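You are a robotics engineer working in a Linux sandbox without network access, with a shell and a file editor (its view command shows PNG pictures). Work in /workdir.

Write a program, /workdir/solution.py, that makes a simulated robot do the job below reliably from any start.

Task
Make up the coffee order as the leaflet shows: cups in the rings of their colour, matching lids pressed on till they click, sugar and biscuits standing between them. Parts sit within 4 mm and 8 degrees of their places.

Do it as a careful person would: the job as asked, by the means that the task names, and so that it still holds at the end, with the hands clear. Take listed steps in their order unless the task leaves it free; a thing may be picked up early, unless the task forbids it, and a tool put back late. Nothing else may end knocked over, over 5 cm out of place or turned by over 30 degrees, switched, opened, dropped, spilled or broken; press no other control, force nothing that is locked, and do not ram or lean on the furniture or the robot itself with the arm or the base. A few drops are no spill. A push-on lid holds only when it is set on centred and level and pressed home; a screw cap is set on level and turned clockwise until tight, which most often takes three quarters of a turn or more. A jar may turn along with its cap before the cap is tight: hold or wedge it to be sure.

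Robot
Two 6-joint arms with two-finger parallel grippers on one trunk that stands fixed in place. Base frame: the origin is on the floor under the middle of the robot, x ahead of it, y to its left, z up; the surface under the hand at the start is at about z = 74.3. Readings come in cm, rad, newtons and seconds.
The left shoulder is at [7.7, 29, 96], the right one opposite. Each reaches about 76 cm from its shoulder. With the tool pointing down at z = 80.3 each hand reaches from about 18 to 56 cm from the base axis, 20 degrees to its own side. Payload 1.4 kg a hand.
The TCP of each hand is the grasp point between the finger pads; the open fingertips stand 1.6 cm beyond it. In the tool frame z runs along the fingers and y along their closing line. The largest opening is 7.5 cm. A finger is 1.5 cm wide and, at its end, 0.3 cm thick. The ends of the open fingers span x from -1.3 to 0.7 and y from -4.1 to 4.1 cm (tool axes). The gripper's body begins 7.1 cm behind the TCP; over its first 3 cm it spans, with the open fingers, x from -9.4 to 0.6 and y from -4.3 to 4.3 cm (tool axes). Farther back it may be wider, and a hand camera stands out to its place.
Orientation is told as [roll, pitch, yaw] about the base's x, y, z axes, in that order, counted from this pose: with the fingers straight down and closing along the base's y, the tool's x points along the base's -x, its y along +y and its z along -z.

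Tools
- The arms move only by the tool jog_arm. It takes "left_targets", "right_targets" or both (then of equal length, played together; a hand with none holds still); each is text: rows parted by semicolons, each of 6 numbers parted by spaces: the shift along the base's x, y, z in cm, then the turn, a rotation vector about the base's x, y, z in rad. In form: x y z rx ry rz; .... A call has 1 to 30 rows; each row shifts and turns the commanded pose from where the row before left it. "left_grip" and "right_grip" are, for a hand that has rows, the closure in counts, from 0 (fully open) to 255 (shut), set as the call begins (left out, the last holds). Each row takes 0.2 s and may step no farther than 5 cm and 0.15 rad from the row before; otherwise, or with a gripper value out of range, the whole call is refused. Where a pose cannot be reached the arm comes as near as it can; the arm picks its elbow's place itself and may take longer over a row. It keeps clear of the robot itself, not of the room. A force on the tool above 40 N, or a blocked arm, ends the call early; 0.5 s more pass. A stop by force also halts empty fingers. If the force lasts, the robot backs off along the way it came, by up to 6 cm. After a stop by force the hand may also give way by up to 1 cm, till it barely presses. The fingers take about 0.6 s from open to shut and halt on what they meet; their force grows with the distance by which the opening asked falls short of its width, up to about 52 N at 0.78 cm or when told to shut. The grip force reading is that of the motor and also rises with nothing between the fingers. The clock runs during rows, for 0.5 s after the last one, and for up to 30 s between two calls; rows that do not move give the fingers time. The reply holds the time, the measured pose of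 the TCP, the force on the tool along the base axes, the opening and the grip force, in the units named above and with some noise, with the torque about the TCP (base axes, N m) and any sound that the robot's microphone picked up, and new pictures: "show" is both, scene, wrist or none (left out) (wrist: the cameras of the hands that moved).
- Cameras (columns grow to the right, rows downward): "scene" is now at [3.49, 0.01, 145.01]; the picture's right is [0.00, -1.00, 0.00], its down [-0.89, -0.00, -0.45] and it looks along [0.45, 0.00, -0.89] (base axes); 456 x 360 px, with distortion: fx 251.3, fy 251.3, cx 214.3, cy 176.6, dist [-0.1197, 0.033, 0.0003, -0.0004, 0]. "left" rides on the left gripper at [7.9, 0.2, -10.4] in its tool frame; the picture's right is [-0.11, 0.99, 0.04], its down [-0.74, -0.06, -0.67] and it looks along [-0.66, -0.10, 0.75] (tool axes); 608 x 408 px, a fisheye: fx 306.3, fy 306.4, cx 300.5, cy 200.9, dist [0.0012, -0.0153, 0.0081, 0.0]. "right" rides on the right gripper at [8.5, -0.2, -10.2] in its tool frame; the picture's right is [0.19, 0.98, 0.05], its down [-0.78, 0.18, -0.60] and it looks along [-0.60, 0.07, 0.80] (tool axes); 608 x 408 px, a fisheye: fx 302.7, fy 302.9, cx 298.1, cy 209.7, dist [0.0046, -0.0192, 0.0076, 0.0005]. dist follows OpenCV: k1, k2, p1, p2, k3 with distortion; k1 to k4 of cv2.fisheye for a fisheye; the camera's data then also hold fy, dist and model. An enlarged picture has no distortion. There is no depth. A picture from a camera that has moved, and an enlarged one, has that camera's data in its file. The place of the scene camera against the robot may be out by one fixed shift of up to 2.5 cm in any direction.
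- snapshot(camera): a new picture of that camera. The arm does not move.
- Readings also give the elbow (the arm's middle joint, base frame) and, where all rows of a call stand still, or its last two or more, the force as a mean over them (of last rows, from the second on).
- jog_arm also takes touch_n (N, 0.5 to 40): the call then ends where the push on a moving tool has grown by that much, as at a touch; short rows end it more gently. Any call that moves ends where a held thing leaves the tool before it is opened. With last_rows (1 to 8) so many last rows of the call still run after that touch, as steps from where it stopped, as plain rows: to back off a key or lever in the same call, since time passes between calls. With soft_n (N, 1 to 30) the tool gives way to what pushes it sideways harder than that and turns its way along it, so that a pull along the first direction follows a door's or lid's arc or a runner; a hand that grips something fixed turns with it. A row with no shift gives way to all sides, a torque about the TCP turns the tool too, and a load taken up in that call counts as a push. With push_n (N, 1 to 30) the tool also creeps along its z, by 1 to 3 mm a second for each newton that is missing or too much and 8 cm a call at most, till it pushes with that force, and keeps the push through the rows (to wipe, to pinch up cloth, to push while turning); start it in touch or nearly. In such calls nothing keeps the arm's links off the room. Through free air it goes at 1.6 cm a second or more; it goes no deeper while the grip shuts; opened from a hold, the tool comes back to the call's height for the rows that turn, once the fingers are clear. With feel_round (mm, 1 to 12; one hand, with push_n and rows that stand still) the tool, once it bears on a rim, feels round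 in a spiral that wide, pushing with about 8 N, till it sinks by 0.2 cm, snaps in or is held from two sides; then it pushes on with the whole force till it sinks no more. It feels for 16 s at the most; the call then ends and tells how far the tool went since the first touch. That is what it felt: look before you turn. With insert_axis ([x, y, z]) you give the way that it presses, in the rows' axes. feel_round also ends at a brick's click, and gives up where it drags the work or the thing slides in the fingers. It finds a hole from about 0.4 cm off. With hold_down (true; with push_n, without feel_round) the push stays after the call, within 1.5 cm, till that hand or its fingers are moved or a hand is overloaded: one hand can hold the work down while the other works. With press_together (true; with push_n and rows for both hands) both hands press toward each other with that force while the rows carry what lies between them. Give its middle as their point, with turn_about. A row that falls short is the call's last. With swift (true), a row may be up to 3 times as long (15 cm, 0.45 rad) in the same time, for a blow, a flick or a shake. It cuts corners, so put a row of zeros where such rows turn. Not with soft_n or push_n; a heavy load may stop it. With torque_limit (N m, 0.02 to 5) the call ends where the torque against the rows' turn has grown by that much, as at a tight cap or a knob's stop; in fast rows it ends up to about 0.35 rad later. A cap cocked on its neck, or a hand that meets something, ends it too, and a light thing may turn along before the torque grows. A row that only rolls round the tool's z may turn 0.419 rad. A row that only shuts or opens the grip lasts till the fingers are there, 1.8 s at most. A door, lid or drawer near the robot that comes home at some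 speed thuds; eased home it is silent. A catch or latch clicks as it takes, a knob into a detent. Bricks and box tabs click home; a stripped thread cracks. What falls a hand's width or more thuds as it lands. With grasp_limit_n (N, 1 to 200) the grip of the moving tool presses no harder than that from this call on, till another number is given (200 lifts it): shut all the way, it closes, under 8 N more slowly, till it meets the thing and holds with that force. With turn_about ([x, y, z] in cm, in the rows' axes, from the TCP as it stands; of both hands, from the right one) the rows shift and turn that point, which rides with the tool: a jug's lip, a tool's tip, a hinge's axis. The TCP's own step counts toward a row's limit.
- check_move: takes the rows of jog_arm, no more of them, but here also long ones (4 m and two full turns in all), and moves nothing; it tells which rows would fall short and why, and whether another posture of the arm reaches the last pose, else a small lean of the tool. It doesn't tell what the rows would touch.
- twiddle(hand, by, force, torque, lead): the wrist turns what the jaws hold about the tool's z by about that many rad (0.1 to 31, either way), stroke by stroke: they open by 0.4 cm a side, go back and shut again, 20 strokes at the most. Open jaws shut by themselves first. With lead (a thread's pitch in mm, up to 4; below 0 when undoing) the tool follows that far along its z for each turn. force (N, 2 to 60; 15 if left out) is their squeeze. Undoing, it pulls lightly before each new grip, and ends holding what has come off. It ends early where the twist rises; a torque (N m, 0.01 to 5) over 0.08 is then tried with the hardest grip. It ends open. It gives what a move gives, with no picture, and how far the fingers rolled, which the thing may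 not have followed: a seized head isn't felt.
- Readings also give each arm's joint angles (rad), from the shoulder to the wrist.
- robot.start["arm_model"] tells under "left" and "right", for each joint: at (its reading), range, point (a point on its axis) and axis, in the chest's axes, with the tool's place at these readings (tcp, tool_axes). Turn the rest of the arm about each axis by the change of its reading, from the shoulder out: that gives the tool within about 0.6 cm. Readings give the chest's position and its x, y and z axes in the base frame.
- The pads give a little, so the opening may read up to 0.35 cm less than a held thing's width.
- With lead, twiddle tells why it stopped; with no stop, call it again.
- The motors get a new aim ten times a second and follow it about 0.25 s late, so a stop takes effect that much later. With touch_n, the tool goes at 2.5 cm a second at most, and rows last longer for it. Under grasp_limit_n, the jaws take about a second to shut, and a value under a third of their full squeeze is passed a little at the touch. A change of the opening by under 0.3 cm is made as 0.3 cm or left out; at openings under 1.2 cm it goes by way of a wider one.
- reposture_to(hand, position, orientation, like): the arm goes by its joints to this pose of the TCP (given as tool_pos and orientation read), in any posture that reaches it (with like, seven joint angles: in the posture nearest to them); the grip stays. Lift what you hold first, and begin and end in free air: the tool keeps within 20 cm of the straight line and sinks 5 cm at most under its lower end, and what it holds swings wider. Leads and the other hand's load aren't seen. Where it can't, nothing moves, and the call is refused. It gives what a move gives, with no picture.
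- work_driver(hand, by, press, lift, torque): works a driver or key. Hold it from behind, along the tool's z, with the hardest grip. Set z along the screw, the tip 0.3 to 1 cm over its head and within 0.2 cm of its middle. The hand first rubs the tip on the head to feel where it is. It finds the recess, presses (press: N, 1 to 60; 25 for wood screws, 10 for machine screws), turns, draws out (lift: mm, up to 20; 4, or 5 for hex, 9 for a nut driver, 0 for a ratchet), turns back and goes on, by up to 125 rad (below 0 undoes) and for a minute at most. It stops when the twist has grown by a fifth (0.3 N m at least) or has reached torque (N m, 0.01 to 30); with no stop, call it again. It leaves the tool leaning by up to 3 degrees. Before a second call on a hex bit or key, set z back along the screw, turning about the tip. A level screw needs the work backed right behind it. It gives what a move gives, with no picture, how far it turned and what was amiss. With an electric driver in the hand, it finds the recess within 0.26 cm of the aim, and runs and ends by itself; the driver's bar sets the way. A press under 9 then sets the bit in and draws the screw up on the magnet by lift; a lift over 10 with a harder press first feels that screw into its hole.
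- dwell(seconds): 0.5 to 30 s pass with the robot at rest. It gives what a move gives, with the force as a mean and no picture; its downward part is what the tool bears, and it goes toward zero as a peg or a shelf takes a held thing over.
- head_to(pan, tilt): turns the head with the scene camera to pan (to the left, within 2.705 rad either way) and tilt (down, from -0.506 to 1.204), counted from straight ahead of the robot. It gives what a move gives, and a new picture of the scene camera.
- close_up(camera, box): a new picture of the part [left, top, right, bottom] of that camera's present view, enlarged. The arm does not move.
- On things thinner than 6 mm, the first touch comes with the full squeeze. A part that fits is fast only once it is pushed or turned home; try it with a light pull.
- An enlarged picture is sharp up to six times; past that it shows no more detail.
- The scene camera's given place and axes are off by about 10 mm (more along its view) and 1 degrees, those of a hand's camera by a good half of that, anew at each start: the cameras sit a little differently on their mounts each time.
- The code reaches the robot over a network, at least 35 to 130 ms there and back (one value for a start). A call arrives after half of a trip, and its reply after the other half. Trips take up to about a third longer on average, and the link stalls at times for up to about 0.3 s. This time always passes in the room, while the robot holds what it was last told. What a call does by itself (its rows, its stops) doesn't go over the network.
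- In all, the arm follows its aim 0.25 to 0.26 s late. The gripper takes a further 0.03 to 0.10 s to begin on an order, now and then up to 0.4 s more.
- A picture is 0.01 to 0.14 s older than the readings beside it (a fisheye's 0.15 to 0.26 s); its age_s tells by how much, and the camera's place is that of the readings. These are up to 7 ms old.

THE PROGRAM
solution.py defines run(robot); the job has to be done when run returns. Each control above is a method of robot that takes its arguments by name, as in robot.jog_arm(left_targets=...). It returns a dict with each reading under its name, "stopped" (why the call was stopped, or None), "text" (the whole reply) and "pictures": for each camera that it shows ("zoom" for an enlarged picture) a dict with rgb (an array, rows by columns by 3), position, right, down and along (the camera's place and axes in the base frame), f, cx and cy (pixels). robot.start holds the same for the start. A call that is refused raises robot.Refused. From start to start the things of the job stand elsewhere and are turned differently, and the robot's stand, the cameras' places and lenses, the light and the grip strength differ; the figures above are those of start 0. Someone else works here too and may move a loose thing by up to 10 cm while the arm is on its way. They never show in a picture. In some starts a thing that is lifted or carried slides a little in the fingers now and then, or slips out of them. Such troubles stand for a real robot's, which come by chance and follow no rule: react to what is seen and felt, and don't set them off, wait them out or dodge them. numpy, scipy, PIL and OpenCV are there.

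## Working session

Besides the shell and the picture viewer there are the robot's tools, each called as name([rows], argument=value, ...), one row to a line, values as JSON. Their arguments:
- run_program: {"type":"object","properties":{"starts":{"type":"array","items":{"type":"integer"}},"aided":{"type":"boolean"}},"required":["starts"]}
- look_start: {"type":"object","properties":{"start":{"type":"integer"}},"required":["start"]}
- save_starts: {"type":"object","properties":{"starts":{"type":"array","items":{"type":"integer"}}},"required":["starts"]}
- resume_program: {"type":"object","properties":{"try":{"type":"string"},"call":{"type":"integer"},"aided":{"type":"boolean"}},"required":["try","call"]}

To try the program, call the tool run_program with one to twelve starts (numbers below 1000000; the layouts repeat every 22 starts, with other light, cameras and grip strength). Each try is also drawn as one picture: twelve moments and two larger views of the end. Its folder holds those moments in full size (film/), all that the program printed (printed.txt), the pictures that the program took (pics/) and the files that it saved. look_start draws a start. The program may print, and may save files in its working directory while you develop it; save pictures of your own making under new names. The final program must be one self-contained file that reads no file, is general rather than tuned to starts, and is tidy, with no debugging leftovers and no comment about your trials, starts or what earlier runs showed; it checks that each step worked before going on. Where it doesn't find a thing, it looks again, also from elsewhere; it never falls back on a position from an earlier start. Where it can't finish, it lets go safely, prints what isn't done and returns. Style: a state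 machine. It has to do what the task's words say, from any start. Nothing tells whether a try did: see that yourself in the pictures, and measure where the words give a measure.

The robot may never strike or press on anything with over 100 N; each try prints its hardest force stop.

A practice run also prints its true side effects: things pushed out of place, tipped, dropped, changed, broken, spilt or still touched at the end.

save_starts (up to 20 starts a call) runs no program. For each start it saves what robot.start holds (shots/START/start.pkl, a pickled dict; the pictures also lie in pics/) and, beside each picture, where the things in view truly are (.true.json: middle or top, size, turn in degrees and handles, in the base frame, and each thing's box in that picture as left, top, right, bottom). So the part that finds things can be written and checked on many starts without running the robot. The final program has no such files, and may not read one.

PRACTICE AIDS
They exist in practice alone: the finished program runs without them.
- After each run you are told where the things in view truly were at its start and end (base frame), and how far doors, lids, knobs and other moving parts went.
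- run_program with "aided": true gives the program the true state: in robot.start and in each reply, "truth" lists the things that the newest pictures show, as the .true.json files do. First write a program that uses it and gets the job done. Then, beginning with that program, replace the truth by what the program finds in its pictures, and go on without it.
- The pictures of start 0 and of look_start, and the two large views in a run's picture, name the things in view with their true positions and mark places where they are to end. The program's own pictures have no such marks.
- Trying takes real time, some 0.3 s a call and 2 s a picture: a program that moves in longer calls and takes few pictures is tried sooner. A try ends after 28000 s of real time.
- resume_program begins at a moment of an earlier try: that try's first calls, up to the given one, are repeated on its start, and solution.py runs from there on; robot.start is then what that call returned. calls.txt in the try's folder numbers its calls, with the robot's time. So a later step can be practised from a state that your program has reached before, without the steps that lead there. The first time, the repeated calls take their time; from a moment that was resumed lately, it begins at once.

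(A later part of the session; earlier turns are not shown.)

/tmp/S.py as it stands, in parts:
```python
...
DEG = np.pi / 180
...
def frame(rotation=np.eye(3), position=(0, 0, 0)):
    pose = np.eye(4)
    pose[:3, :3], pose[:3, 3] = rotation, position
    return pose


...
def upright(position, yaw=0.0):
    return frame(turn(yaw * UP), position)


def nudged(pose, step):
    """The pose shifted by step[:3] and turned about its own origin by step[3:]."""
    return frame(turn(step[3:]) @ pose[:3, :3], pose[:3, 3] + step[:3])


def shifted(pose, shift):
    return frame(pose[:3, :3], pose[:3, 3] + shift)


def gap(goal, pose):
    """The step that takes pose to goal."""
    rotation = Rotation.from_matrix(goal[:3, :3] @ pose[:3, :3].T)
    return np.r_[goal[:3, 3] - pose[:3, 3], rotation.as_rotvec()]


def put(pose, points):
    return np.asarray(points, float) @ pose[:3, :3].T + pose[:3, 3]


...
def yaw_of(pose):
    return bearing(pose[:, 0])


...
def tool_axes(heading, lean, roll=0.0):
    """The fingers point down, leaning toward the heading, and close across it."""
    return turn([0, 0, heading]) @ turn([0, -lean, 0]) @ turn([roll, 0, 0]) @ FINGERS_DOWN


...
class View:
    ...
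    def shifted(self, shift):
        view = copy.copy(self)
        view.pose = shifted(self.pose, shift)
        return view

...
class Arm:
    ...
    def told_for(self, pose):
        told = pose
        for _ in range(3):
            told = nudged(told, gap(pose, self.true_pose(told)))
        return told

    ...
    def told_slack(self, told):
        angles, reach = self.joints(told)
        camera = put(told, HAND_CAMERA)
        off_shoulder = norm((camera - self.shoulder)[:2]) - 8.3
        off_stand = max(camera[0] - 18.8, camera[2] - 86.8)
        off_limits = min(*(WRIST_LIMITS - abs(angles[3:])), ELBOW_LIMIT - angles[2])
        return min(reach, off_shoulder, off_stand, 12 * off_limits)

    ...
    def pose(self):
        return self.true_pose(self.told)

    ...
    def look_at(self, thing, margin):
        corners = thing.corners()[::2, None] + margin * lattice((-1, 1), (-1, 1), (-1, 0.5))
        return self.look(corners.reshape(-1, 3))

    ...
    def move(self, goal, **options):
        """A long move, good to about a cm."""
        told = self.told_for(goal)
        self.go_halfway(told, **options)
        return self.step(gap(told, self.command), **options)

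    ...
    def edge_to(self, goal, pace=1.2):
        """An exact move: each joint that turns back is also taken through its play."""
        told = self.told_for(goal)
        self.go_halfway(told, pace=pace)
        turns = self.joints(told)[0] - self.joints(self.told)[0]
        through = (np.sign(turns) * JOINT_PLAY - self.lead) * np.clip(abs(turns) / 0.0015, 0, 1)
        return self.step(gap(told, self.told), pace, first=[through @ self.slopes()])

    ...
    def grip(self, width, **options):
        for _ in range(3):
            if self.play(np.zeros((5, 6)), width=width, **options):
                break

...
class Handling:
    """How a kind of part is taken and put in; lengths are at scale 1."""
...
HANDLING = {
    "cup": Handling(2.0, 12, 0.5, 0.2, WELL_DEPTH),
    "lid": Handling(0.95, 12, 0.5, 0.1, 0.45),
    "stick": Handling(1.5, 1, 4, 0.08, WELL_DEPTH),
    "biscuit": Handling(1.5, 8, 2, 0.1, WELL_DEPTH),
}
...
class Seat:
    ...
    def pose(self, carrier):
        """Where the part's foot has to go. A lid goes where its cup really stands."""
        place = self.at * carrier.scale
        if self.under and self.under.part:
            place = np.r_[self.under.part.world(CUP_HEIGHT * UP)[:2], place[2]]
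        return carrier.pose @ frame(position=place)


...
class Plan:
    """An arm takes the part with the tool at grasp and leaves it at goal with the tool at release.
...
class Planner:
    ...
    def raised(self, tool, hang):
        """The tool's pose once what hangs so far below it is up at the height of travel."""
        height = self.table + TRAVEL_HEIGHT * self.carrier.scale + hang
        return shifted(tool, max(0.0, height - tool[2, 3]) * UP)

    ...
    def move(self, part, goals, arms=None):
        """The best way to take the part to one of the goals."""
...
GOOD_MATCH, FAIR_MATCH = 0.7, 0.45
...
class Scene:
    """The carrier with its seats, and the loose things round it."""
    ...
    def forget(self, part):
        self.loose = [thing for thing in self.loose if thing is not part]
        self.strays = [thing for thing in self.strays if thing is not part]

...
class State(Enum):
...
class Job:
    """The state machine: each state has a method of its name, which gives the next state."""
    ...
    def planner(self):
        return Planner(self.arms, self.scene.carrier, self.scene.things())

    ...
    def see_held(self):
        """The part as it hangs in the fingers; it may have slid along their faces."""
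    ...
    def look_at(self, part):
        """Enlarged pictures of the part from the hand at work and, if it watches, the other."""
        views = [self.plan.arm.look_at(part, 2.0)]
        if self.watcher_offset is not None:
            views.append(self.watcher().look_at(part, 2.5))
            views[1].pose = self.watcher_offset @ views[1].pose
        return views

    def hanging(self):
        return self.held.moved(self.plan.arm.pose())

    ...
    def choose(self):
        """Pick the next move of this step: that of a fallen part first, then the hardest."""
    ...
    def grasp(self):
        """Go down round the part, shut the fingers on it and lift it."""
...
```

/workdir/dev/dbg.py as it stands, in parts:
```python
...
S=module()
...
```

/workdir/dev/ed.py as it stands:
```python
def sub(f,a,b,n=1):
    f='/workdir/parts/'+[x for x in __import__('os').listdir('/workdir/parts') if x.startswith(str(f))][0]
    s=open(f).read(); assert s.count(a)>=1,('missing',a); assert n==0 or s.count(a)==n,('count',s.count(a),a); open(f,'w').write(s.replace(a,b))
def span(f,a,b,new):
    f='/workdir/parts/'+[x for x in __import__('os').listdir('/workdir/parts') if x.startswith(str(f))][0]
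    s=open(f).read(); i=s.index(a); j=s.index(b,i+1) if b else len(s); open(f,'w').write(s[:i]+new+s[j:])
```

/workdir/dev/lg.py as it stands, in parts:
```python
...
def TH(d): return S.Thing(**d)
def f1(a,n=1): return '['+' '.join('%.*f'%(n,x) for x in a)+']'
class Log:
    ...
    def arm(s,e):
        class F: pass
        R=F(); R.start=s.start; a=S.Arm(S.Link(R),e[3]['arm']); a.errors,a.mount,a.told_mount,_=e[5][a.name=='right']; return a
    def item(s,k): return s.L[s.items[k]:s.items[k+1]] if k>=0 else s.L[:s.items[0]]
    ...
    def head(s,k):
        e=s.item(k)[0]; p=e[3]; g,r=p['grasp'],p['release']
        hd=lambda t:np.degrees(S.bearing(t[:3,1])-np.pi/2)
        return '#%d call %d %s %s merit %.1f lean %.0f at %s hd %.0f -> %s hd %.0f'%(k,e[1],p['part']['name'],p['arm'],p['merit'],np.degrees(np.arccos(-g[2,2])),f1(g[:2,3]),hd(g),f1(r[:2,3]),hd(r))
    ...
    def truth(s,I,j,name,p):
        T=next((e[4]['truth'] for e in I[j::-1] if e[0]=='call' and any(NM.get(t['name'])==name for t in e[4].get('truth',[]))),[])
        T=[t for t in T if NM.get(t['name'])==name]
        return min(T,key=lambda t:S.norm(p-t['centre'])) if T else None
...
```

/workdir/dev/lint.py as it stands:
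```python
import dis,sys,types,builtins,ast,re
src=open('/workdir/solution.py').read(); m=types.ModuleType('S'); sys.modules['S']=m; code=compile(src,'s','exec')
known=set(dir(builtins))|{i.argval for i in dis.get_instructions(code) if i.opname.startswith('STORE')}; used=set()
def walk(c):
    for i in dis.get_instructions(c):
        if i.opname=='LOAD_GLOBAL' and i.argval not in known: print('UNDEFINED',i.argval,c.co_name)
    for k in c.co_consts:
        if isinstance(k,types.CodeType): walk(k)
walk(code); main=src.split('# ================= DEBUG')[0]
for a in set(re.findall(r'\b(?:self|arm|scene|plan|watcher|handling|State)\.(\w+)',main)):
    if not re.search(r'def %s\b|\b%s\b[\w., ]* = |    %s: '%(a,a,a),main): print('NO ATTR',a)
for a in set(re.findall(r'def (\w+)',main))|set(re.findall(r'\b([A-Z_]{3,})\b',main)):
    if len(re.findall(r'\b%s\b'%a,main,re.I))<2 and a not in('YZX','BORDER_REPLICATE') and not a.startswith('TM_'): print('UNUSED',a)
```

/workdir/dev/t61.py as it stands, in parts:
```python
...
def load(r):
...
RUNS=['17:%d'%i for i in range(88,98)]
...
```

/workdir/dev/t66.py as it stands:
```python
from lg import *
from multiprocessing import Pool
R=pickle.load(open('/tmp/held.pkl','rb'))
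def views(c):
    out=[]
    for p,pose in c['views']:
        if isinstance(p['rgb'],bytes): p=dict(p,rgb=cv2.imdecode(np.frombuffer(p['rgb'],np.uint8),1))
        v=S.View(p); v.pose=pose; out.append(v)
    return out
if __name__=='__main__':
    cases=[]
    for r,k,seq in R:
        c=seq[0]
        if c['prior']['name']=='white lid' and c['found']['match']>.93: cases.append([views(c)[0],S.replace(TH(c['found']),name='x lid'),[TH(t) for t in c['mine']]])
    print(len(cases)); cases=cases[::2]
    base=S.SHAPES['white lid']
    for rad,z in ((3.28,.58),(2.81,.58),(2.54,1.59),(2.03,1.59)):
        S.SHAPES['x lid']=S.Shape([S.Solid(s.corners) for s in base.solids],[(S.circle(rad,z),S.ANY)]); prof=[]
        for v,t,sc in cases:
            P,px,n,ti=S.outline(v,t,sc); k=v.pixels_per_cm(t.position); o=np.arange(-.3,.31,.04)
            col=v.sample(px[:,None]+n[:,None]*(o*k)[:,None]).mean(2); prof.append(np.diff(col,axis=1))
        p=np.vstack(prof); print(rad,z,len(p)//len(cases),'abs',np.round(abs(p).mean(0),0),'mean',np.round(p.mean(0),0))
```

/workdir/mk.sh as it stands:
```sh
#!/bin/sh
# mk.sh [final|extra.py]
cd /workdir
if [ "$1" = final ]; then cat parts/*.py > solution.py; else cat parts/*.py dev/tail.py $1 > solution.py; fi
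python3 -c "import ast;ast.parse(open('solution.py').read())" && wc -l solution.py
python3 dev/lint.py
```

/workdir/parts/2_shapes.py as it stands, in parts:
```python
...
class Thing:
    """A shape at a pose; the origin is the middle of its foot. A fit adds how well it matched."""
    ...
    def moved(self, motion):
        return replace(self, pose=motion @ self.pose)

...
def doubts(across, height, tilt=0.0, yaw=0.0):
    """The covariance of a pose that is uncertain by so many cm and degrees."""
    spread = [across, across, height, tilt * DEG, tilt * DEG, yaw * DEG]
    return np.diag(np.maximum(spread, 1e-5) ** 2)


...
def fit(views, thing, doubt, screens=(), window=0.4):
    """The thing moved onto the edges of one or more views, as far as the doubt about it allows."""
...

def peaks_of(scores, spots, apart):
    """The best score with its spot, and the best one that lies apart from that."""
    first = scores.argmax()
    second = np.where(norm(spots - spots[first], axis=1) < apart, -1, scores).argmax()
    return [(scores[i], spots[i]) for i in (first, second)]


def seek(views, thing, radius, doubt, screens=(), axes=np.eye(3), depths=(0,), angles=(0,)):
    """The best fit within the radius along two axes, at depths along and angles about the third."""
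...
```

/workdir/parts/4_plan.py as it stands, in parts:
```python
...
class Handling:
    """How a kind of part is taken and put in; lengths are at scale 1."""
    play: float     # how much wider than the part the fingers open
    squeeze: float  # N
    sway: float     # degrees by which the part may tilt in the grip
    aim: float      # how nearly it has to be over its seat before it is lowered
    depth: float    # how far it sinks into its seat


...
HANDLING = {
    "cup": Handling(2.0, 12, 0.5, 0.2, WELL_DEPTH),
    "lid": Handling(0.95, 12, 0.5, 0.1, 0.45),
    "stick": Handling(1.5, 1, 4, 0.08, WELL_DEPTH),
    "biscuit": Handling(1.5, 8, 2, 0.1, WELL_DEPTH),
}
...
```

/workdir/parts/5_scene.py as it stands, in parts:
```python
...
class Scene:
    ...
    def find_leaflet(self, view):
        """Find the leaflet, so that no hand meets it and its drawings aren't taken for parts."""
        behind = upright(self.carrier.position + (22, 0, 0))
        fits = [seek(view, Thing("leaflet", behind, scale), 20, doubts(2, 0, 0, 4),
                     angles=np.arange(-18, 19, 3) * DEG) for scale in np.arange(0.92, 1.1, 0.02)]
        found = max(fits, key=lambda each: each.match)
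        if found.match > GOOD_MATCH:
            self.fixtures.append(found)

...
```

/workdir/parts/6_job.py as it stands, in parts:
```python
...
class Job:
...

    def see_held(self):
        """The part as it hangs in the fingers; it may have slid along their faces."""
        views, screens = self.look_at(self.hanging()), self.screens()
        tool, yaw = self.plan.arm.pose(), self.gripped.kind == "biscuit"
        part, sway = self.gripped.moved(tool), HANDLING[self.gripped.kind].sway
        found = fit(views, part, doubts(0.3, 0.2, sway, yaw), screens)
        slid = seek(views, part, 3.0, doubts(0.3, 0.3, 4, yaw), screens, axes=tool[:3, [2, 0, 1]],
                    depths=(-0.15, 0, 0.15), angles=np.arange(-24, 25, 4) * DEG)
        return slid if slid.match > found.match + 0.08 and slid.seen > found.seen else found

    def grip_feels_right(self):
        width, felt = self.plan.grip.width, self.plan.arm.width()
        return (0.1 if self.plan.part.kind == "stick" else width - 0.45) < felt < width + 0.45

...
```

```bash
cd /workdir/dev; export OMP_NUM_THREADS=1; cat > e10.py <<'EOF'
from ed import *
sub(4,'''    aim: float      # how nearly''','''    slide: float    # how far it may slide in the grip and still be held
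    aim: float      # how nearly''')
sub(4,'Handling(2.0, 12, 0.5, 0.2,','Handling(2.0, 12, 0.5, 2.4, 0.2,')
sub(4,'Handling(0.95, 12, 0.5, 0.1,','Handling(0.95, 12, 0.5, 1.2, 0.1,')
sub(4,'Handling(1.5, 1, 4, 0.08,','Handling(1.5, 1, 4, 3.0, 0.08,')
sub(4,'Handling(1.5, 8, 2, 0.1,','Handling(1.5, 8, 2, 3.0, 0.1,')
span(6,'    def see_held(self','    def grip_feels_right','''    def see_held(self):
        """The part as it hangs in the fingers; it may have slid along their faces."""
        views, screens, tool = self.look_at(self.hanging()), self.screens(), self.plan.arm.pose()
        part, handling = self.gripped.moved(tool), HANDLING[self.held.kind]
        yaw = part.kind == "biscuit"
        doubt = doubts(0.3, 0.2, handling.sway, yaw)
        found = best_match([fit(views, part, doubt, screens),
                            fit(views, self.hanging(), doubt, screens, window=0.12)])
        slid = seek(views, part, handling.slide, doubts(0.3, 0.3, 4, yaw), screens,
                    tool[:3, [2, 0, 1]], depths=(-0.15, 0, 0.15), angles=np.arange(-24, 25, 4) * DEG)
        return slid if slid.match > found.match + 0.08 and slid.seen > found.seen else found

''')
sub(2,'''def peaks_of(''','''def best_match(fits):
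    return max(fits, key=lambda found: found.match)


def peaks_of(''')
span(5,'        fits = [seek(view, Thing("leaflet"','        if found.match > GOOD_MATCH:\n            self.fixtures','''        found = best_match(seek(view, Thing("leaflet", behind, scale), 20, doubts(2, 0, 0, 4),
                                angles=np.arange(-18, 19, 3) * DEG)
                           for scale in np.arange(0.92, 1.1, 0.02))
''')
EOF
python3 e10.py; cat > t69.py <<'EOF'
from t66 import *
def one(i):
    r,k,seq=R[i]; out=[]; held=None
    for c in seq:
        V=views(c); part=TH(c['prior']); sc=[TH(t) for t in c['screens']]; T=c['mine'][2]['pose']
        class A: pose=staticmethod(lambda:T)
        J=S.Job.__new__(S.Job); J.look_at=lambda p:V; J.screens=lambda:sc; J.plan=S.Plan(arm=A); J.gripped=part.moved(S.inv(T)); J.held=held or J.gripped
        x=J.see_held(); held=x.moved(S.inv(T)) if x.match>.45 else held
        f,sl=TH(c['found']),TH(c['slid']); old=sl if sl.match>f.match+.08 and sl.seen>f.seen else f
        out.append((c['v'],old.match,x.match,T[:3,:3].T@(x.position-old.position),np.degrees(S.norm(S.gap(x.pose,old.pose)[3:5]))))
    return r,k,seq[0]['prior']['name'],out
if __name__=='__main__':
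    with Pool(2) as P: O=P.map(one,[i for i,x in enumerate(R) if 'lid' not in x[2][0]['prior']['name'] and x[0][:3]!='017'],4)
    n=0
    for r,k,nm,o in O:
        for x in o[1:]:
            n+=1
            if S.norm(x[3])>.15 or x[4]>1.5: print(r,k,nm,'v%d %.2f>%.2f %s %.1f'%(*x[:3],f1(x[3]),x[4]))
    print(n)
EOF
time python3 t69.py
```

```text
018:110 1 black cup v45 0.90>0.99 [0.1 0.0 -0.3] 0.1
018:111 0 white cup v28 0.84>0.90 [0.0 -0.0 -0.2] 0.2
018:111 1 white cup v43 0.96>0.97 [-0.1 -0.0 0.3] 0.4
018:112 3 black cup v64 0.97>0.87 [-0.0 -0.0 0.2] 0.3
018:113 0 white cup v28 0.94>0.94 [0.1 0.0 -0.3] 0.7
018:115 3 black cup v76 0.87>0.94 [-0.0 0.0 -0.2] 0.1
018:116 3 black cup v63 0.78>0.99 [0.0 0.0 -0.2] 0.6
018:117 0 white cup v29 0.93>0.97 [-0.1 0.0 0.3] 0.4
018:119 0 white cup v28 0.90>1.00 [0.0 -0.0 -0.3] 0.0
018:119 2 black cup v60 0.93>0.94 [0.0 -0.0 -0.3] 0.8
018:5 3 black cup v76 0.91>0.96 [-0.0 0.0 -0.2] 0.2
020:154 1 black cup v45 0.78>0.94 [0.0 -0.0 -0.2] 0.1
020:155 3 white cup v77 0.91>0.96 [0.1 0.0 -0.3] 0.2
020:156 15 biscuit v282 0.68>0.80 [0.1 -0.2 0.5] 3.0
020:156 16 biscuit v296 0.71>0.79 [0.2 0.0 -0.2] 1.3
020:157 4 white cup v90 0.51>0.44 [-1.2 -0.1 -2.9] 24.8
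020:157 5 white cup v98 0.91>0.95 [0.0 0.0 -0.2] 0.0
020:157 6 white cup v114 0.88>0.93 [0.1 0.0 -0.2] 0.1
021:158 11 biscuit v261 0.64>0.57 [-0.1 0.1 0.2] 1.5
021:160 12 biscuit v299 0.73>0.69 [-0.1 -0.0 0.2] 0.8
021:178 0 white cup v29 0.97>0.93 [-0.0 -0.0 0.2] 0.1
021:90 4 black cup v92 0.97>0.91 [-0.0 -0.0 0.2] 0.1
021:90 12 biscuit v277 0.56>0.58 [0.1 -0.0 -0.1] 1.5
021:92 2 white cup v61 0.90>0.93 [0.0 -0.0 -0.2] 0.7
021:92 11 biscuit v227 0.68>0.64 [0.2 0.0 0.5] 1.0
270
real	2m11.733s
user	4m5.467s
sys	0m11.294s
```

```bash
cd /workdir/dev; export OMP_NUM_THREADS=1; python3 -c "
from lg import *
for r,k in (('21:163',9),('21:163',8),('21:158',8),('21:160',10)):
    g=Log(r); I=g.item(k); print(g.head(k)); s=''
    for j,e in enumerate(I):
        if e[0]=='state' and e[2]=='thread':
            s+='\n  '; 
        if e[0]=='print':
            T=next(x[4]['truth'] for x in I[j::-1] if x[0]=='call' and any(t['name']=='cup carrier' for t in x[4].get('truth',[])))
            c=next(t for t in T if t['name']=='cup carrier'); sc=I[0][4]['scale']; p=S.put(S.upright(c['centre'],S.yaw_of(I[0][4]['pose'])),I[0][3]['seat']*sc)
            t=g.truth(I,j,'sugar stick',p+[0,0,4]); s+=' lag %.2f T%s'%(e[2],f1(t['centre']-p,2))
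    print(s[1:])
"
```

```text
#9 call 573 sugar stick right merit 1.9 lean 20 at [53.9 -25.6] hd 4 -> [35.5 -1.7] hd 56
   lag 0.12 T[0.04 0.07 4.51]
   lag 0.09 T[-0.06 -0.03 4.31]
   lag -0.03 T[-0.16 -0.03 4.41] lag 0.69 T[-0.06 0.07 4.11]
   lag 0.27 T[-0.06 0.07 4.31]
   lag 0.15 T[0.04 0.07 4.31] lag 0.78 T[0.14 0.07 4.11]
   lag -0.03 T[-0.16 -0.13 4.11] lag -0.03 T[-0.06 -0.13 3.91] lag -0.06 T[-0.06 -0.13 3.31]
#8 call 460 sugar stick left merit 2.0 lean 20 at [52.3 26.5] hd -1 -> [35.7 2.8] hd -40
   lag 0.09 T[0.16 -0.07 4.51]
   lag 0.06 T[0.16 -0.07 4.51] lag 0.12 T[0.16 -0.07 4.21]
   lag -0.03 T[0.26 -0.17 4.31] lag -0.03 T[0.26 -0.17 3.91] lag -0.03 T[0.26 -0.17 3.31]
#8 call 393 sugar stick right merit 2.0 lean 20 at [55.0 -32.5] hd -5 -> [32.5 2.9] hd 52
   lag 0.09 T[-0.03 -0.03 4.20]
   lag 0.18 T[-0.03 -0.03 4.50]
   lag 0.00 T[-0.03 -0.03 4.20] lag 0.00 T[-0.03 -0.03 3.90] lag -0.03 T[-0.03 -0.03 3.50]
#10 call 464 sugar stick left merit 1.6 lean 30 at [61.5 24.9] hd -1 -> [52.6 -4.1] hd -38
   lag 0.09 T[0.05 0.06 4.02]
   lag 0.21 T[-0.05 0.06 4.02]
   lag 0.06 T[-0.05 0.26 3.92] lag 0.00 T[0.05 0.16 3.72] lag 0.03 T[-0.05 0.16 3.42]
```

```bash
cd /workdir/dev; export OMP_NUM_THREADS=1; cat > e11.py <<'EOF'
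from ed import *
span(6,'        doubt = doubts(0.3, 0.2, handling.sway, yaw)','    def grip_feels_right','''        doubt, faces = doubts(0.3, 0.2, handling.sway, yaw), tool[:3, [2, 0, 1]]
        found = fit(views, part, doubt, screens)
        slid = seek(views, part, handling.slide, doubts(0.3, 0.3, 4, yaw), screens, faces,
                    depths=(-0.15, 0, 0.15), angles=np.arange(-24, 25, 4) * DEG)
        if slid.match > found.match + 0.08 and slid.seen > found.seen:
            found = slid
        return best_match([found, fit(views, self.hanging(), doubt, screens, window=0.12)])

''')
EOF
python3 e11.py; cat > t70.py <<'EOF'
# path check: simulate moves with a perfect robot and report the least slack along all rows
from t61 import *
def sim(J):
    sc=J.scene; out=[]
    for a in J.arms:
        a.told=a.command=a.told_for(S.frame(S.tool_axes(-0.5*a.side,10*S.DEG),(20,48*a.side,100))); a.low=9; a.far=0; a.n=0
        def play(rows,a=a,**k):
            a.n+=1
            for r in rows: a.told=a.command=S.nudged(a.command,r); a.low=min(a.low,a.told_slack(a.told)); assert S.norm(r[:3])<5 and S.norm(r[3:])<.15
            return True
        a.play=play
    def leg(a,f):
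        a.low=9; a.n=0; f(); return ('%.1f'%a.low if a.low<.3 else '')+('h' if a.n>1 else '.')
    for n in range(20):
        J.visits[S.State.SEARCH]=5
        if J.choose() is not S.State.APPROACH: break
        p=J.plan; a=p.arm; P=J.planner(); hang=S.norm(p.grip.tool[:3,3])
        s=leg(a,lambda:a.move(P.raised(S.shifted(p.grasp,8.5*S.UP),4.6))); a.move(P.raised(p.grasp,hang))
        s+=leg(a,lambda:a.edge_to(P.raised(p.release,hang),2.5)); s+=leg(a,a.park); out.append(s)
        if p.seat: sc.forget(p.part); p.seat.part=S.replace(p.part,pose=S.inv(sc.carrier.pose)@p.goal)
        else: p.part.pose=p.goal
    return out
def one(r): return r+' '+' '.join(sim(load(r)))
if __name__=='__main__':
    with Pool(2) as P: print('\n'.join(P.map(one,RUNS,1)))
EOF
python3 t70.py
```

```text
17:88 ... ..0.2. ... ... ... hh. ... .hh ... ... .h. .hh
17:89 ... ... ... ... ... ... ... ... ... ... ... ...
17:90 ... ... ... ... .h. ... ... ... ... ... ... ..h
17:91 ... ... ... ... ... ... ... ... ... ... .h. .hh
17:92 ... ... ... ... ... ... ... hh. ... ... ... ..h
17:93 ... ... ... ... ... ... ... ... ... ... ... ...
17:94 ... ... ... ... ... ... ... ... ... ... ... ...
17:95 ... ... h..
17:96 ... ... ... ... ... ... ... ... ... ... ... ..h
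17:97 ... h.. ... ... ... ... .h. hh. ... ... ... .h.
```

```bash
cd /workdir/dev; export OMP_NUM_THREADS=1; cat > t71.py <<'EOF'
from t70 import *
def one(a):
    name,x=a; out=[]; J0=load('17:95')
    for y in range(14,52,5):
        J=S.copy.copy(J0); J.attempts=S.Counter(); J.visits=S.Counter(); sc=J.scene=S.Scene(J0.scene.carrier); sc.fixtures=J0.scene.fixtures
        sc.loose=[S.Thing(name,S.upright((x,y,sc.table)),sc.carrier.scale)]
        if 'lid' in name:
            for s in sc.seats[:4]: s.part=S.Thing(s.name,S.frame(position=s.at*sc.carrier.scale),sc.carrier.scale)
        o=sim(J); out.append('%12s'%(' '.join(o)+('%s%.0f'%(J.plan.arm.name[0],np.degrees(np.arctan2(-J.plan.grasp[2,0],-J.plan.grasp[2,2]))) if o else 'none')))
    return '%s x%d '%a+''.join(out)
if __name__=='__main__':
    with Pool(2) as P: print('\n'.join(P.map(one,[(n,x) for n in('black cup','black lid') for x in (20,22,24,26)],1)))
EOF
time python3 t71.py
```

```text
black cup x20       h..r10      h..l-0     hhhl-12     ...l-18     ...l-18      .h.l10      .h.l10      .h.l10
black cup x22       h..r10      h..l-0      h..l-0      hhhl-6      ...l-0      .h.l10      .h.l10      .h.l10
black cup x24       h..r10      hh.r34      h..r38      ...l10      ...l10      ...l10      .h.l10      hh.l20
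black cup x26       ...r20   0.3...r25      ...l10      ...l10      ...l10      hh.l20      hh.l20      hh.l20
black lid x20         none     h..l-12     h..l-12     .hhl-18     ...l-12      .h.l-6      .h.l-6      hh.l10
black lid x22         none      hh.r34     ...l-12     ...l-12      ...l-6      ...l-6      .h.l-6      hh.l20
black lid x24      hhhl-18      h..l38      .h.l-6      .h.l-6      .h.l-6      hh.l38      hh.l30      hh.l20
black lid x26      hhhl-18      ...r20      ...l20      ...l20      hh.l20      hh.l20      hh.l20      hh.l20
real	0m27.596s
user	0m51.163s
sys	0m1.122s
```

```bash
cd /workdir; awk 'length>100{print FILENAME":"FNR": "length": "$0}' parts/*.py; ./mk.sh
```

```text
2158 solution.py
NO ATTR mean
UNUSED ZYZ
UNUSED INTER_LINEAR
UNUSED MORPH_CLOSE
UNUSED MORPH_OPEN
```

run_program(starts=[95,161,176,179,180,181,182,183,184,185], aided=true)

```text
start 95: the program ran to its end; ended at 1669 s after 995 calls; force stops 0; side effects: none; picture: runs/022_start95/film.png
truly, at the start (base frame, cm): cup carrier middle [33.3, 4.8, 75.2], turned -177.0 degrees; black piccolo cup middle [21.8, 23.5, 76.8], turned -96.0 degrees; black piccolo cup middle [36.4, 20.4, 76.8], turned -83.0 degrees; white piccolo cup middle [29.4, -17.5, 76.8], turned -80.0 degrees; white piccolo cup middle [37.9, -16.8, 76.8], turned -120.0 degrees; wrapped biscuit middle [52.6, 25.4, 77.9], turned 76.0 degrees; sugar stick middle [54.0, 31.2, 78.0]; wrapped biscuit middle [47.4, -26.0, 77.9], turned 75.0 degrees; sugar stick middle [45.9, -31.8, 78.0]; black piccolo lid middle [31.6, 36.1, 74.5], turned -142.0 degrees; black piccolo lid middle [44.2, 33.3, 74.5], turned -65.0 degrees; white piccolo lid middle [26.0, -31.3, 74.5], turned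 -13.0 degrees; white piccolo lid middle [34.9, -34.8, 74.5], turned 41.0 degrees; sugar caddy middle [53.3, 28.1, 75.0], turned -104.0 degrees; leaflet middle [66.2, 0.4, 87.9], turned -100.0 degrees; sugar caddy middle [46.7, -28.7, 75.0], turned -105.0 degrees
truly, at the end (base frame, cm): cup carrier middle [33.5, 4.7, 75.1], turned -179.0 degrees; black piccolo cup middle [41.2, 9.3, 77.1], turned -99.0 degrees; black piccolo cup middle [42.1, 0.5, 78.3], turned -85.0 degrees; white piccolo cup middle [25.6, 9.3, 77.1], turned -40.0 degrees; white piccolo cup middle [26.0, 0.0, 77.1], turned -67.0 degrees; wrapped biscuit middle [33.7, -1.4, 77.7], turned 2.0 degrees; sugar stick middle [33.5, 6.8, 77.8]; wrapped biscuit middle [33.3, 10.8, 77.7], turned -178.0 degrees; sugar stick middle [33.6, 2.6, 77.8]; black piccolo lid middle [31.6, 36.1, 74.5], turned -142.0 degrees; black piccolo lid middle [41.2, 9.3, 80.6], turned -105.0 degrees; white piccolo lid middle [26.0, 0.0, 80.6], turned 117.0 degrees; white piccolo lid middle [25.6, 9.3, 80.6], turned 110.0 degrees; sugar caddy middle [46.7, -28.7, 75.0], turned -105.0 degrees
Not done: black cup, black lid
calls 995 views 389 real 2580 cpu 298

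start 161: the program ran to its end; ended at 1026 s after 738 calls; force stops 0; side effects: none; picture: runs/022_start161/film.png
truly, at the start (base frame, cm): cup carrier middle [33.3, 4.8, 75.2], turned -177.0 degrees; black piccolo cup middle [21.8, 23.5, 76.8], turned -96.0 degrees; black piccolo cup middle [36.4, 20.4, 76.8], turned -83.0 degrees; white piccolo cup middle [29.4, -17.5, 76.8], turned -80.0 degrees; white piccolo cup middle [37.9, -16.8, 76.8], turned -120.0 degrees; wrapped biscuit middle [52.6, 25.4, 77.9], turned 76.0 degrees; sugar stick middle [54.1, 31.2, 78.0]; wrapped biscuit middle [47.4, -26.0, 77.9], turned 75.0 degrees; sugar stick middle [45.9, -31.8, 78.0]; black piccolo lid middle [31.6, 36.1, 74.5], turned -142.0 degrees; black piccolo lid middle [44.2, 33.3, 74.5], turned -65.0 degrees; white piccolo lid middle [25.9, -31.3, 74.5], turned -13.0 degrees; white piccolo lid middle [34.9, -34.8, 74.5], turned 41.0 degrees; sugar caddy middle [53.3, 28.1, 75.0], turned -104.0 degrees; sugar caddy middle [46.7, -28.7, 75.0], turned -105.0 degrees; leaflet middle [66.2, 0.4, 87.9], turned -100.0 degrees
truly, at the end (base frame, cm): cup carrier middle [33.6, 4.9, 75.1], turned -178.0 degrees; black piccolo cup middle [41.6, 0.4, 77.1], turned 163.0 degrees; black piccolo cup middle [41.4, 9.6, 77.1], turned -93.0 degrees; white piccolo cup middle [25.9, -0.2, 77.1], turned -32.0 degrees; white piccolo cup middle [25.7, 9.2, 77.1], turned -53.0 degrees; wrapped biscuit middle [33.8, -1.3, 77.7], turned 2.0 degrees; sugar stick middle [33.8, 2.7, 77.7]; wrapped biscuit middle [33.3, 11.1, 77.7], turned -177.0 degrees; sugar stick middle [33.5, 6.9, 77.8]; black piccolo lid middle [41.6, 0.4, 80.6], turned 149.0 degrees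; black piccolo lid middle [41.4, 9.6, 80.6], turned -109.0 degrees; white piccolo lid middle [25.9, -0.2, 80.6], turned 110.0 degrees; white piccolo lid middle [25.7, 9.2, 80.6], turned 119.0 degrees; sugar caddy middle [46.7, -28.7, 75.0], turned -105.0 degrees
The order is made up.
calls 738 views 295 real 1718 cpu 75

start 176: the program ran to its end; ended at 923 s after 656 calls; force stops 0; side effects: none; picture: runs/022_start176/film.png
truly, at the start (base frame, cm): cup carrier middle [36.4, -2.5, 75.8], turned -16.0 degrees; black piccolo cup middle [26.2, 21.5, 77.4], turned -111.0 degrees; black piccolo cup middle [38.2, 18.6, 77.4], turned -131.0 degrees; white piccolo cup middle [30.1, -21.4, 77.4], turned -76.0 degrees; white piccolo cup middle [40.7, -23.2, 77.4], turned -111.0 degrees; wrapped biscuit middle [55.5, 23.0, 78.6], turned 103.0 degrees; sugar stick middle [54.1, 29.0, 78.7]; wrapped biscuit middle [54.0, -27.8, 78.6], turned 73.0 degrees; sugar stick middle [53.1, -33.9, 78.7]; black piccolo lid middle [34.5, 34.2, 75.1], turned -78.0 degrees; black piccolo lid middle [45.3, 30.6, 75.1], turned -50.0 degrees; white piccolo lid middle [25.1, -34.5, 75.1], turned -20.0 degrees; white piccolo lid middle [36.5, -37.2, 75.1], turned 7.0 degrees; sugar caddy middle [54.8, 25.8, 75.6], turned -77.0 degrees; sugar caddy middle [53.6, -30.7, 75.6], turned -99.0 degrees; leaflet middle [67.3, -2.8, 87.7], turned -99.0 degrees
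truly, at the end (base frame, cm): cup carrier middle [36.8, -2.6, 75.8], turned -15.0 degrees; black piccolo cup middle [27.9, -5.1, 77.9], turned -113.0 degrees; black piccolo cup middle [30.4, 3.9, 77.9], turned 180.0 degrees; white piccolo cup middle [45.7, -0.2, 77.9], turned -88.0 degrees; white piccolo cup middle [43.4, -9.2, 77.9], turned -93.0 degrees; wrapped biscuit middle [35.2, -8.7, 78.4], turned -13.0 degrees; sugar stick middle [36.2, -4.8, 78.5]; wrapped biscuit middle [38.6, 3.6, 78.4], turned 165.0 degrees; sugar stick middle [37.4, -0.4, 78.5]; black piccolo lid middle [27.9, -5.1, 81.3], turned -155.0 degrees; black piccolo lid middle [30.4, 3.9, 81.3], turned -103.0 degrees; white piccolo lid middle [45.7, -0.2, 81.3], turned 106.0 degrees; white piccolo lid middle [43.4, -9.2, 81.3], turned 54.0 degrees; sugar caddy middle [53.5, -30.7, 75.6], turned -99.0 degrees
The order is made up.
calls 656 views 259 real 1522 cpu 65

start 179: the program ran to its end; ended at 923 s after 676 calls; force stops 0; side effects: none; picture: runs/022_start179/film.png
truly, at the start (base frame, cm): cup carrier middle [42.6, 0.1, 75.3], turned -175.0 degrees; black piccolo cup middle [36.1, 23.3, 76.8], turned -85.0 degrees; black piccolo cup middle [59.6, 15.6, 76.8], turned -60.0 degrees; white piccolo cup middle [31.6, -16.5, 76.8], turned -106.0 degrees; white piccolo cup middle [43.8, -19.2, 76.8], turned -37.0 degrees; wrapped biscuit middle [64.9, 26.1, 77.9], turned 86.0 degrees; sugar stick middle [65.1, 31.8, 78.0]; wrapped biscuit middle [66.2, -17.5, 77.9], turned 66.0 degrees; sugar stick middle [63.8, -22.7, 78.0]; black piccolo lid middle [41.4, 37.2, 74.6], turned 138.0 degrees; black piccolo lid middle [50.1, 27.3, 74.6], turned -92.0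 degrees; white piccolo lid middle [39.4, -34.4, 74.6], turned -22.0 degrees; white piccolo lid middle [56.0, -32.3, 74.6], turned 60.0 degrees
truly, at the end (base frame, cm): cup carrier middle [42.9, 0.1, 75.3], turned -176.0 degrees; black piccolo cup middle [50.1, 4.9, 77.2], turned -105.0 degrees; black piccolo cup middle [50.6, -3.7, 77.2], turned -78.0 degrees; white piccolo cup middle [35.2, 4.1, 77.2], turned -85.0 degrees; white piccolo cup middle [35.7, -4.9, 77.2], turned -10.0 degrees; wrapped biscuit middle [42.6, 6.0, 77.7], turned 4.0 degrees; sugar stick middle [43.1, -1.9, 77.8]; wrapped biscuit middle [43.2, -5.7, 77.7], turned -177.0 degrees; sugar stick middle [42.8, 2.1, 77.8]; black piccolo lid middle [50.1, 4.9, 80.5], turned 94.0 degrees; black piccolo lid middle [50.6, -3.7, 80.5], turned -117.0 degrees; white piccolo lid middle [35.2, 4.1, 80.5], turned 42.0 degrees; white piccolo lid middle [35.7, -4.9, 80.5], turned 101.0 degrees
The order is made up.
calls 676 views 280 real 1588 cpu 71

start 180: the program ran to its end; ended at 959 s after 665 calls; force stops 0; side effects: none; picture: runs/022_start180/film.png
truly, at the start (base frame, cm): cup carrier middle [33.3, 2.5, 75.9], turned -115.0 degrees; black piccolo cup middle [31.3, 21.9, 77.5], turned -101.0 degrees; black piccolo cup middle [39.0, 22.6, 77.5], turned -105.0 degrees; white piccolo cup middle [24.7, -18.9, 77.5], turned 180.0 degrees; white piccolo cup middle [49.6, -16.5, 77.5], turned -111.0 degrees; wrapped biscuit middle [52.6, 22.5, 78.6], turned 108.0 degrees; sugar stick middle [50.6, 28.1, 78.7]; wrapped biscuit middle [52.8, -26.4, 78.6], turned 111.0 degrees; sugar stick middle [54.8, -31.9, 78.7]; black piccolo lid middle [31.3, 34.6, 75.2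], turned -51.0 degrees; black piccolo lid middle [42.8, 34.0, 75.2], turned -155.0 degrees; white piccolo lid middle [23.8, -35.2, 75.2], turned 24.0 degrees; white piccolo lid middle [38.3, -27.7, 75.2], turned -6.0 degrees; sugar caddy middle [51.7, 25.1, 75.7], turned -70.0 degrees; leaflet middle [66.1, -1.1, 86.8], turned -88.0 degrees; sugar caddy middle [53.8, -29.0, 75.7], turned -69.0 degrees
truly, at the end (base frame, cm): cup carrier middle [33.8, 2.7, 75.9], turned -116.0 degrees; black piccolo cup middle [33.0, 11.6, 77.9], turned -99.0 degrees; black piccolo cup middle [41.3, 7.7, 77.9], turned -127.0 degrees; white piccolo cup middle [26.3, -2.1, 77.9], turned -124.0 degrees; white piccolo cup middle [34.6, -6.2, 77.9], turned -82.0 degrees; wrapped biscuit middle [39.3, -0.1, 78.4], turned 63.0 degrees; sugar stick middle [35.7, 1.8, 78.5]; wrapped biscuit middle [28.2, 5.5, 78.4], turned 65.0 degrees; sugar stick middle [31.8, 3.8, 78.4]; black piccolo lid middle [33.0, 11.6, 81.3], turned -115.0 degrees; black piccolo lid middle [41.3, 7.7, 81.3], turned 161.0 degrees; white piccolo lid middle [26.3, -2.1, 81.3], turned -164.0 degrees; white piccolo lid middle [34.6, -6.2, 81.3], turned 27.0 degrees
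The order is made up.
calls 665 views 265 real 1568 cpu 69

start 181: the program ran to its end; ended at 1045 s after 765 calls; force stops 0; side effects: none; picture: runs/022_start181/film.png
truly, at the start (base frame, cm): cup carrier middle [46.0, 8.2, 75.1], turned 92.0 degrees; black piccolo cup middle [28.5, 25.2, 76.6], turned -66.0 degrees; black piccolo cup middle [37.0, 26.6, 76.6], turned -77.0 degrees; white piccolo cup middle [40.6, -18.8, 76.6], turned -69.0 degrees; white piccolo cup middle [50.0, -12.4, 76.6], turned -80.0 degrees; wrapped biscuit middle [61.6, 31.4, 77.7], turned 80.0 degrees; sugar stick middle [62.6, 37.0, 77.8]; wrapped biscuit middle [59.8, -23.7, 77.7], turned 107.0 degrees; sugar stick middle [61.4, -29.1, 77.8]; black piccolo lid middle [31.6, 38.9, 74.4], turned -94.0 degrees; black piccolo lid middle [48.5, 27.6, 74.4], turned -22.0 degrees; white piccolo lid middle [35.7, -28.2, 74.4], turned 22.0 degrees; white piccolo lid middle [51.4, -27.0, 74.4], turned 50.0 degrees; sugar caddy middle [62.1, 34.0, 74.9], turned -100.0 degrees; sugar caddy middle [60.5, -26.2, 74.9], turned -73.0 degrees
truly, at the end (base frame, cm): cup carrier middle [46.7, 8.5, 75.1], turned 92.0 degrees; black piccolo cup middle [51.4, 1.2, 77.0], turned -33.0 degrees; black piccolo cup middle [42.7, 0.9, 77.0], turned -112.0 degrees; white piccolo cup middle [42.3, 15.7, 77.0], turned -39.0 degrees; white piccolo cup middle [50.7, 16.0, 77.0], turned -49.0 degrees; wrapped biscuit middle [52.6, 8.7, 77.5], turned 92.0 degrees; sugar stick middle [48.8, 8.5, 77.4]; wrapped biscuit middle [40.9, 8.5, 77.5], turned 92.0 degrees; sugar stick middle [44.7, 8.5, 77.6]; black piccolo lid middle [51.4, 1.2, 80.2], turned -163.0 degrees;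 black piccolo lid middle [42.7, 0.9, 80.2], turned -63.0 degrees; white piccolo lid middle [42.3, 15.7, 80.2], turned 72.0 degrees; white piccolo lid middle [50.7, 16.0, 80.2], turned 90.0 degrees
The order is made up.
calls 765 views 321 real 1818 cpu 73

start 182: the program ran to its end; ended at 915 s after 666 calls; force stops 0; side effects: none; picture: runs/022_start182/film.png
truly, at the start (base frame, cm): cup carrier middle [49.8, -3.7, 74.7], turned -97.0 degrees; black piccolo cup middle [42.2, 21.2, 76.2], turned -87.0 degrees; black piccolo cup middle [52.1, 15.0, 76.2], turned -85.0 degrees; white piccolo cup middle [29.6, -19.4, 76.2], turned -100.0 degrees; white piccolo cup middle [46.8, -23.7, 76.2], turned 148.0 degrees; wrapped biscuit middle [62.6, 19.8, 77.3], turned 110.0 degrees; sugar stick middle [61.1, 25.3, 77.4]; wrapped biscuit middle [55.3, -30.6, 77.3], turned 98.0 degrees; sugar stick middle [56.1, -36.2, 77.4]; black piccolo lid middle [34.2, 27.5, 74.1], turned -53.0 degrees; black piccolo lid middle [53.1, 26.7, 74.1], turned -155.0 degrees; white piccolo lid middle [32.8, -30.2, 74.1], turned -38.0 degrees; white piccolo lid middle [45.0, -37.1, 74.1], turned 50.0 degrees; sugar caddy middle [55.7, -33.3, 74.5], turned -82.0 degrees; leaflet middle [75.2, -9.1, 87.3], turned -89.0 degrees
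truly, at the end (base frame, cm): cup carrier middle [50.0, -3.8, 74.7], turned -97.0 degrees; black piccolo cup middle [55.3, 2.8, 76.6], turned -103.0 degrees; black piccolo cup middle [46.5, 4.1, 76.6], turned -109.0 degrees; white piccolo cup middle [44.8, -10.7, 76.6], turned -117.0 degrees; white piccolo cup middle [53.5, -11.6, 76.6], turned 163.0 degrees; wrapped biscuit middle [44.2, -3.1, 77.1], turned 84.0 degrees; sugar stick middle [52.0, -4.0, 77.2]; wrapped biscuit middle [55.8, -4.4, 77.1], turned 82.0 degrees; sugar stick middle [48.1, -3.4, 77.2]; black piccolo lid middle [46.5, 4.1, 79.8], turned -88.0 degrees; black piccolo lid middle [55.3, 2.8, 79.8], turned -175.0 degrees; white piccolo lid middle [44.8, -10.7, 79.8], turned -1.0 degrees; white piccolo lid middle [53.5, -11.6, 79.8], turned 78.0 degrees
The order is made up.
calls 666 views 269 real 1533 cpu 67

start 183: the program ran to its end; ended at 908 s after 664 calls; force stops 0; side effects: none; picture: runs/022_start183/film.png
truly, at the start (base frame, cm): cup carrier middle [33.3, 4.8, 75.2], turned -177.0 degrees; black piccolo cup middle [21.8, 23.5, 76.8], turned -96.0 degrees; black piccolo cup middle [36.4, 20.4, 76.8], turned -83.0 degrees; white piccolo cup middle [29.4, -17.5, 76.8], turned -80.0 degrees; white piccolo cup middle [37.9, -16.8, 76.8], turned -120.0 degrees; wrapped biscuit middle [52.6, 25.4, 77.9], turned 76.0 degrees; sugar stick middle [54.1, 31.2, 78.0]; wrapped biscuit middle [47.4, -26.0, 77.9], turned 75.0 degrees; sugar stick middle [45.9, -31.8, 78.0]; black piccolo lid middle [31.6, 36.1, 74.5], turned -142.0 degrees; black piccolo lid middle [44.2, 33.3, 74.5], turned -65.0 degrees; white piccolo lid middle [25.9, -31.3, 74.5],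 turned -13.0 degrees; white piccolo lid middle [34.9, -34.8, 74.5], turned 41.0 degrees; sugar caddy middle [53.3, 28.1, 75.0], turned -104.0 degrees; sugar caddy middle [46.7, -28.7, 75.0], turned -105.0 degrees; leaflet middle [66.2, 0.4, 87.9], turned -100.0 degrees
truly, at the end (base frame, cm): cup carrier middle [33.6, 4.9, 75.1], turned -178.0 degrees; black piccolo cup middle [41.7, 0.5, 77.2], turned 161.0 degrees; black piccolo cup middle [41.3, 9.7, 77.2], turned -101.0 degrees; white piccolo cup middle [25.7, 9.2, 77.2], turned -22.0 degrees; white piccolo cup middle [26.1, 0.0, 77.1], turned -66.0 degrees; wrapped biscuit middle [33.9, -1.3, 77.7], turned 3.0 degrees; sugar stick middle [33.7, 2.8, 77.8]; wrapped biscuit middle [33.4, 11.1, 77.7], turned -178.0 degrees; sugar stick middle [33.6, 7.0, 77.8]; black piccolo lid middle [41.7, 0.5, 80.6], turned 140.0 degrees; black piccolo lid middle [41.3, 9.7, 80.6], turned -99.0 degrees; white piccolo lid middle [26.1, 0.0, 80.6], turned 97.0 degrees; white piccolo lid middle [25.7, 9.2, 80.6], turned 109.0 degrees; sugar caddy middle [46.7, -28.7, 75.0], turned -105.0 degrees
The order is made up.
calls 664 views 260 real 1461 cpu 68

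start 184: the program ran to its end; ended at 883 s after 655 calls; force stops 0; side effects: none; picture: runs/022_start184/film.png
truly, at the start (base frame, cm): cup carrier middle [39.1, 3.1, 74.7], turned -96.0 degrees; black piccolo cup middle [30.8, 25.0, 76.4], turned 127.0 degrees; black piccolo cup middle [44.4, 24.6, 76.4], turned -85.0 degrees; white piccolo cup middle [32.4, -16.3, 76.4], turned -65.0 degrees; white piccolo cup middle [41.7, -16.9, 76.4], turned -10.0 degrees; wrapped biscuit middle [56.0, 30.4, 77.6], turned -94.0 degrees; sugar stick middle [55.8, 36.9, 77.7]; wrapped biscuit middle [53.6, -19.0, 77.6], turned 88.0 degrees; sugar stick middle [54.1, -25.4, 77.7]; black piccolo lid middle [31.1, 38.7, 73.9], turned -22.0 degrees; black piccolo lid middle [45.4, 35.1, 73.9], turned -58.0 degrees; white piccolo lid middle [27.4, -29.8, 73.9], turned 31.0 degrees; white piccolo lid middle [44.1, -33.7, 73.9], turned 52.0 degrees; sugar caddy middle [55.9, 33.4, 74.4], turned -88.0 degrees; leaflet middle [68.4, 2.9, 86.9], turned -90.0 degrees; sugar caddy middle [53.8, -22.0, 74.4], turned -86.0 degrees
truly, at the end (base frame, cm): cup carrier middle [39.4, 3.1, 74.6], turned -96.0 degrees; black piccolo cup middle [35.3, 12.0, 76.8], turned 134.0 degrees; black piccolo cup middle [45.2, 11.1, 76.8], turned -102.0 degrees; white piccolo cup middle [43.6, -5.7, 76.8], turned -60.0 degrees; white piccolo cup middle [33.5, -4.9, 76.8], turned 11.0 degrees; wrapped biscuit middle [46.1, 2.4, 77.3], turned -96.0 degrees; sugar stick middle [41.7, 2.8, 77.5]; wrapped biscuit middle [32.8, 3.8, 77.3], turned 83.0 degrees; sugar stick middle [37.2, 3.4, 77.5]; black piccolo lid middle [35.3, 12.0, 80.5], turned -93.0 degrees; black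 piccolo lid middle [45.2, 11.1, 80.5], turned -84.0 degrees; white piccolo lid middle [33.5, -4.9, 80.5], turned 16.0 degrees; white piccolo lid middle [43.6, -5.7, 80.5], turned 91.0 degrees
The order is made up.
calls 655 views 256 real 1440 cpu 64

start 185: the program ran to its end; ended at 951 s after 653 calls; force stops 0; side effects: none; picture: runs/022_start185/film.png
truly, at the start (base frame, cm): cup carrier middle [37.1, 0.4, 74.9], turned 176.0 degrees; black piccolo cup middle [31.0, 26.3, 76.5], turned -24.0 degrees; black piccolo cup middle [43.2, 24.8, 76.5], turned -90.0 degrees; white piccolo cup middle [27.3, -18.0, 76.5], turned -87.0 degrees; white piccolo cup middle [44.4, -17.3, 76.5], turned -14.0 degrees; wrapped biscuit middle [53.6, 20.3, 77.6], turned -87.0 degrees; sugar stick middle [54.2, 26.2, 77.7]; wrapped biscuit middle [52.9, -20.9, 77.6], turned 117.0 degrees; sugar stick middle [55.6, -26.2, 77.7]; black piccolo lid middle [31.4, 34.6, 74.2], turned -48.0 degrees; black piccolo lid middle [52.0, 38.5, 74.2], turned -4.0 degrees; white piccolo lid middle [26.6, -26.9, 74.2], turned -9.0 degrees; white piccolo lid middle [36.1, -28.1, 74.2], turned 113.0 degrees; sugar caddy middle [53.9, 23.1, 74.7], turned -96.0 degrees; sugar caddy middle [54.2, -23.4, 74.7], turned -63.0 degrees; leaflet middle [70.2, 5.8, 85.9], turned -93.0 degrees
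truly, at the end (base frame, cm): cup carrier middle [37.3, 0.4, 74.9], turned 175.0 degrees; black piccolo cup middle [45.5, 4.3, 76.9], turned -31.0 degrees; black piccolo cup middle [44.9, -4.8, 76.9], turned -115.0 degrees; white piccolo cup middle [29.2, -3.3, 76.9], turned -77.0 degrees; white piccolo cup middle [30.0, 5.8, 76.9], turned 20.0 degrees; wrapped biscuit middle [36.9, -5.7, 77.4], turned 176.0 degrees; sugar stick middle [37.4, 2.4, 77.5]; wrapped biscuit middle [37.8, 6.5, 77.4], turned 176.0 degrees; sugar stick middle [37.1, -1.7, 77.5]; black piccolo lid middle [45.5, 4.3, 80.2], turned -120.0 degrees; black piccolo lid middle [44.9, -4.8, 80.2], turned -58.0 degrees; white piccolo lid middle [29.2, -3.3, 80.2], turned -21.0 degrees; white piccolo lid middle [30.0, 5.8, 80.2], turned 171.0 degrees
The order is made up.
calls 653 views 255 real 1528 cpu 67
```

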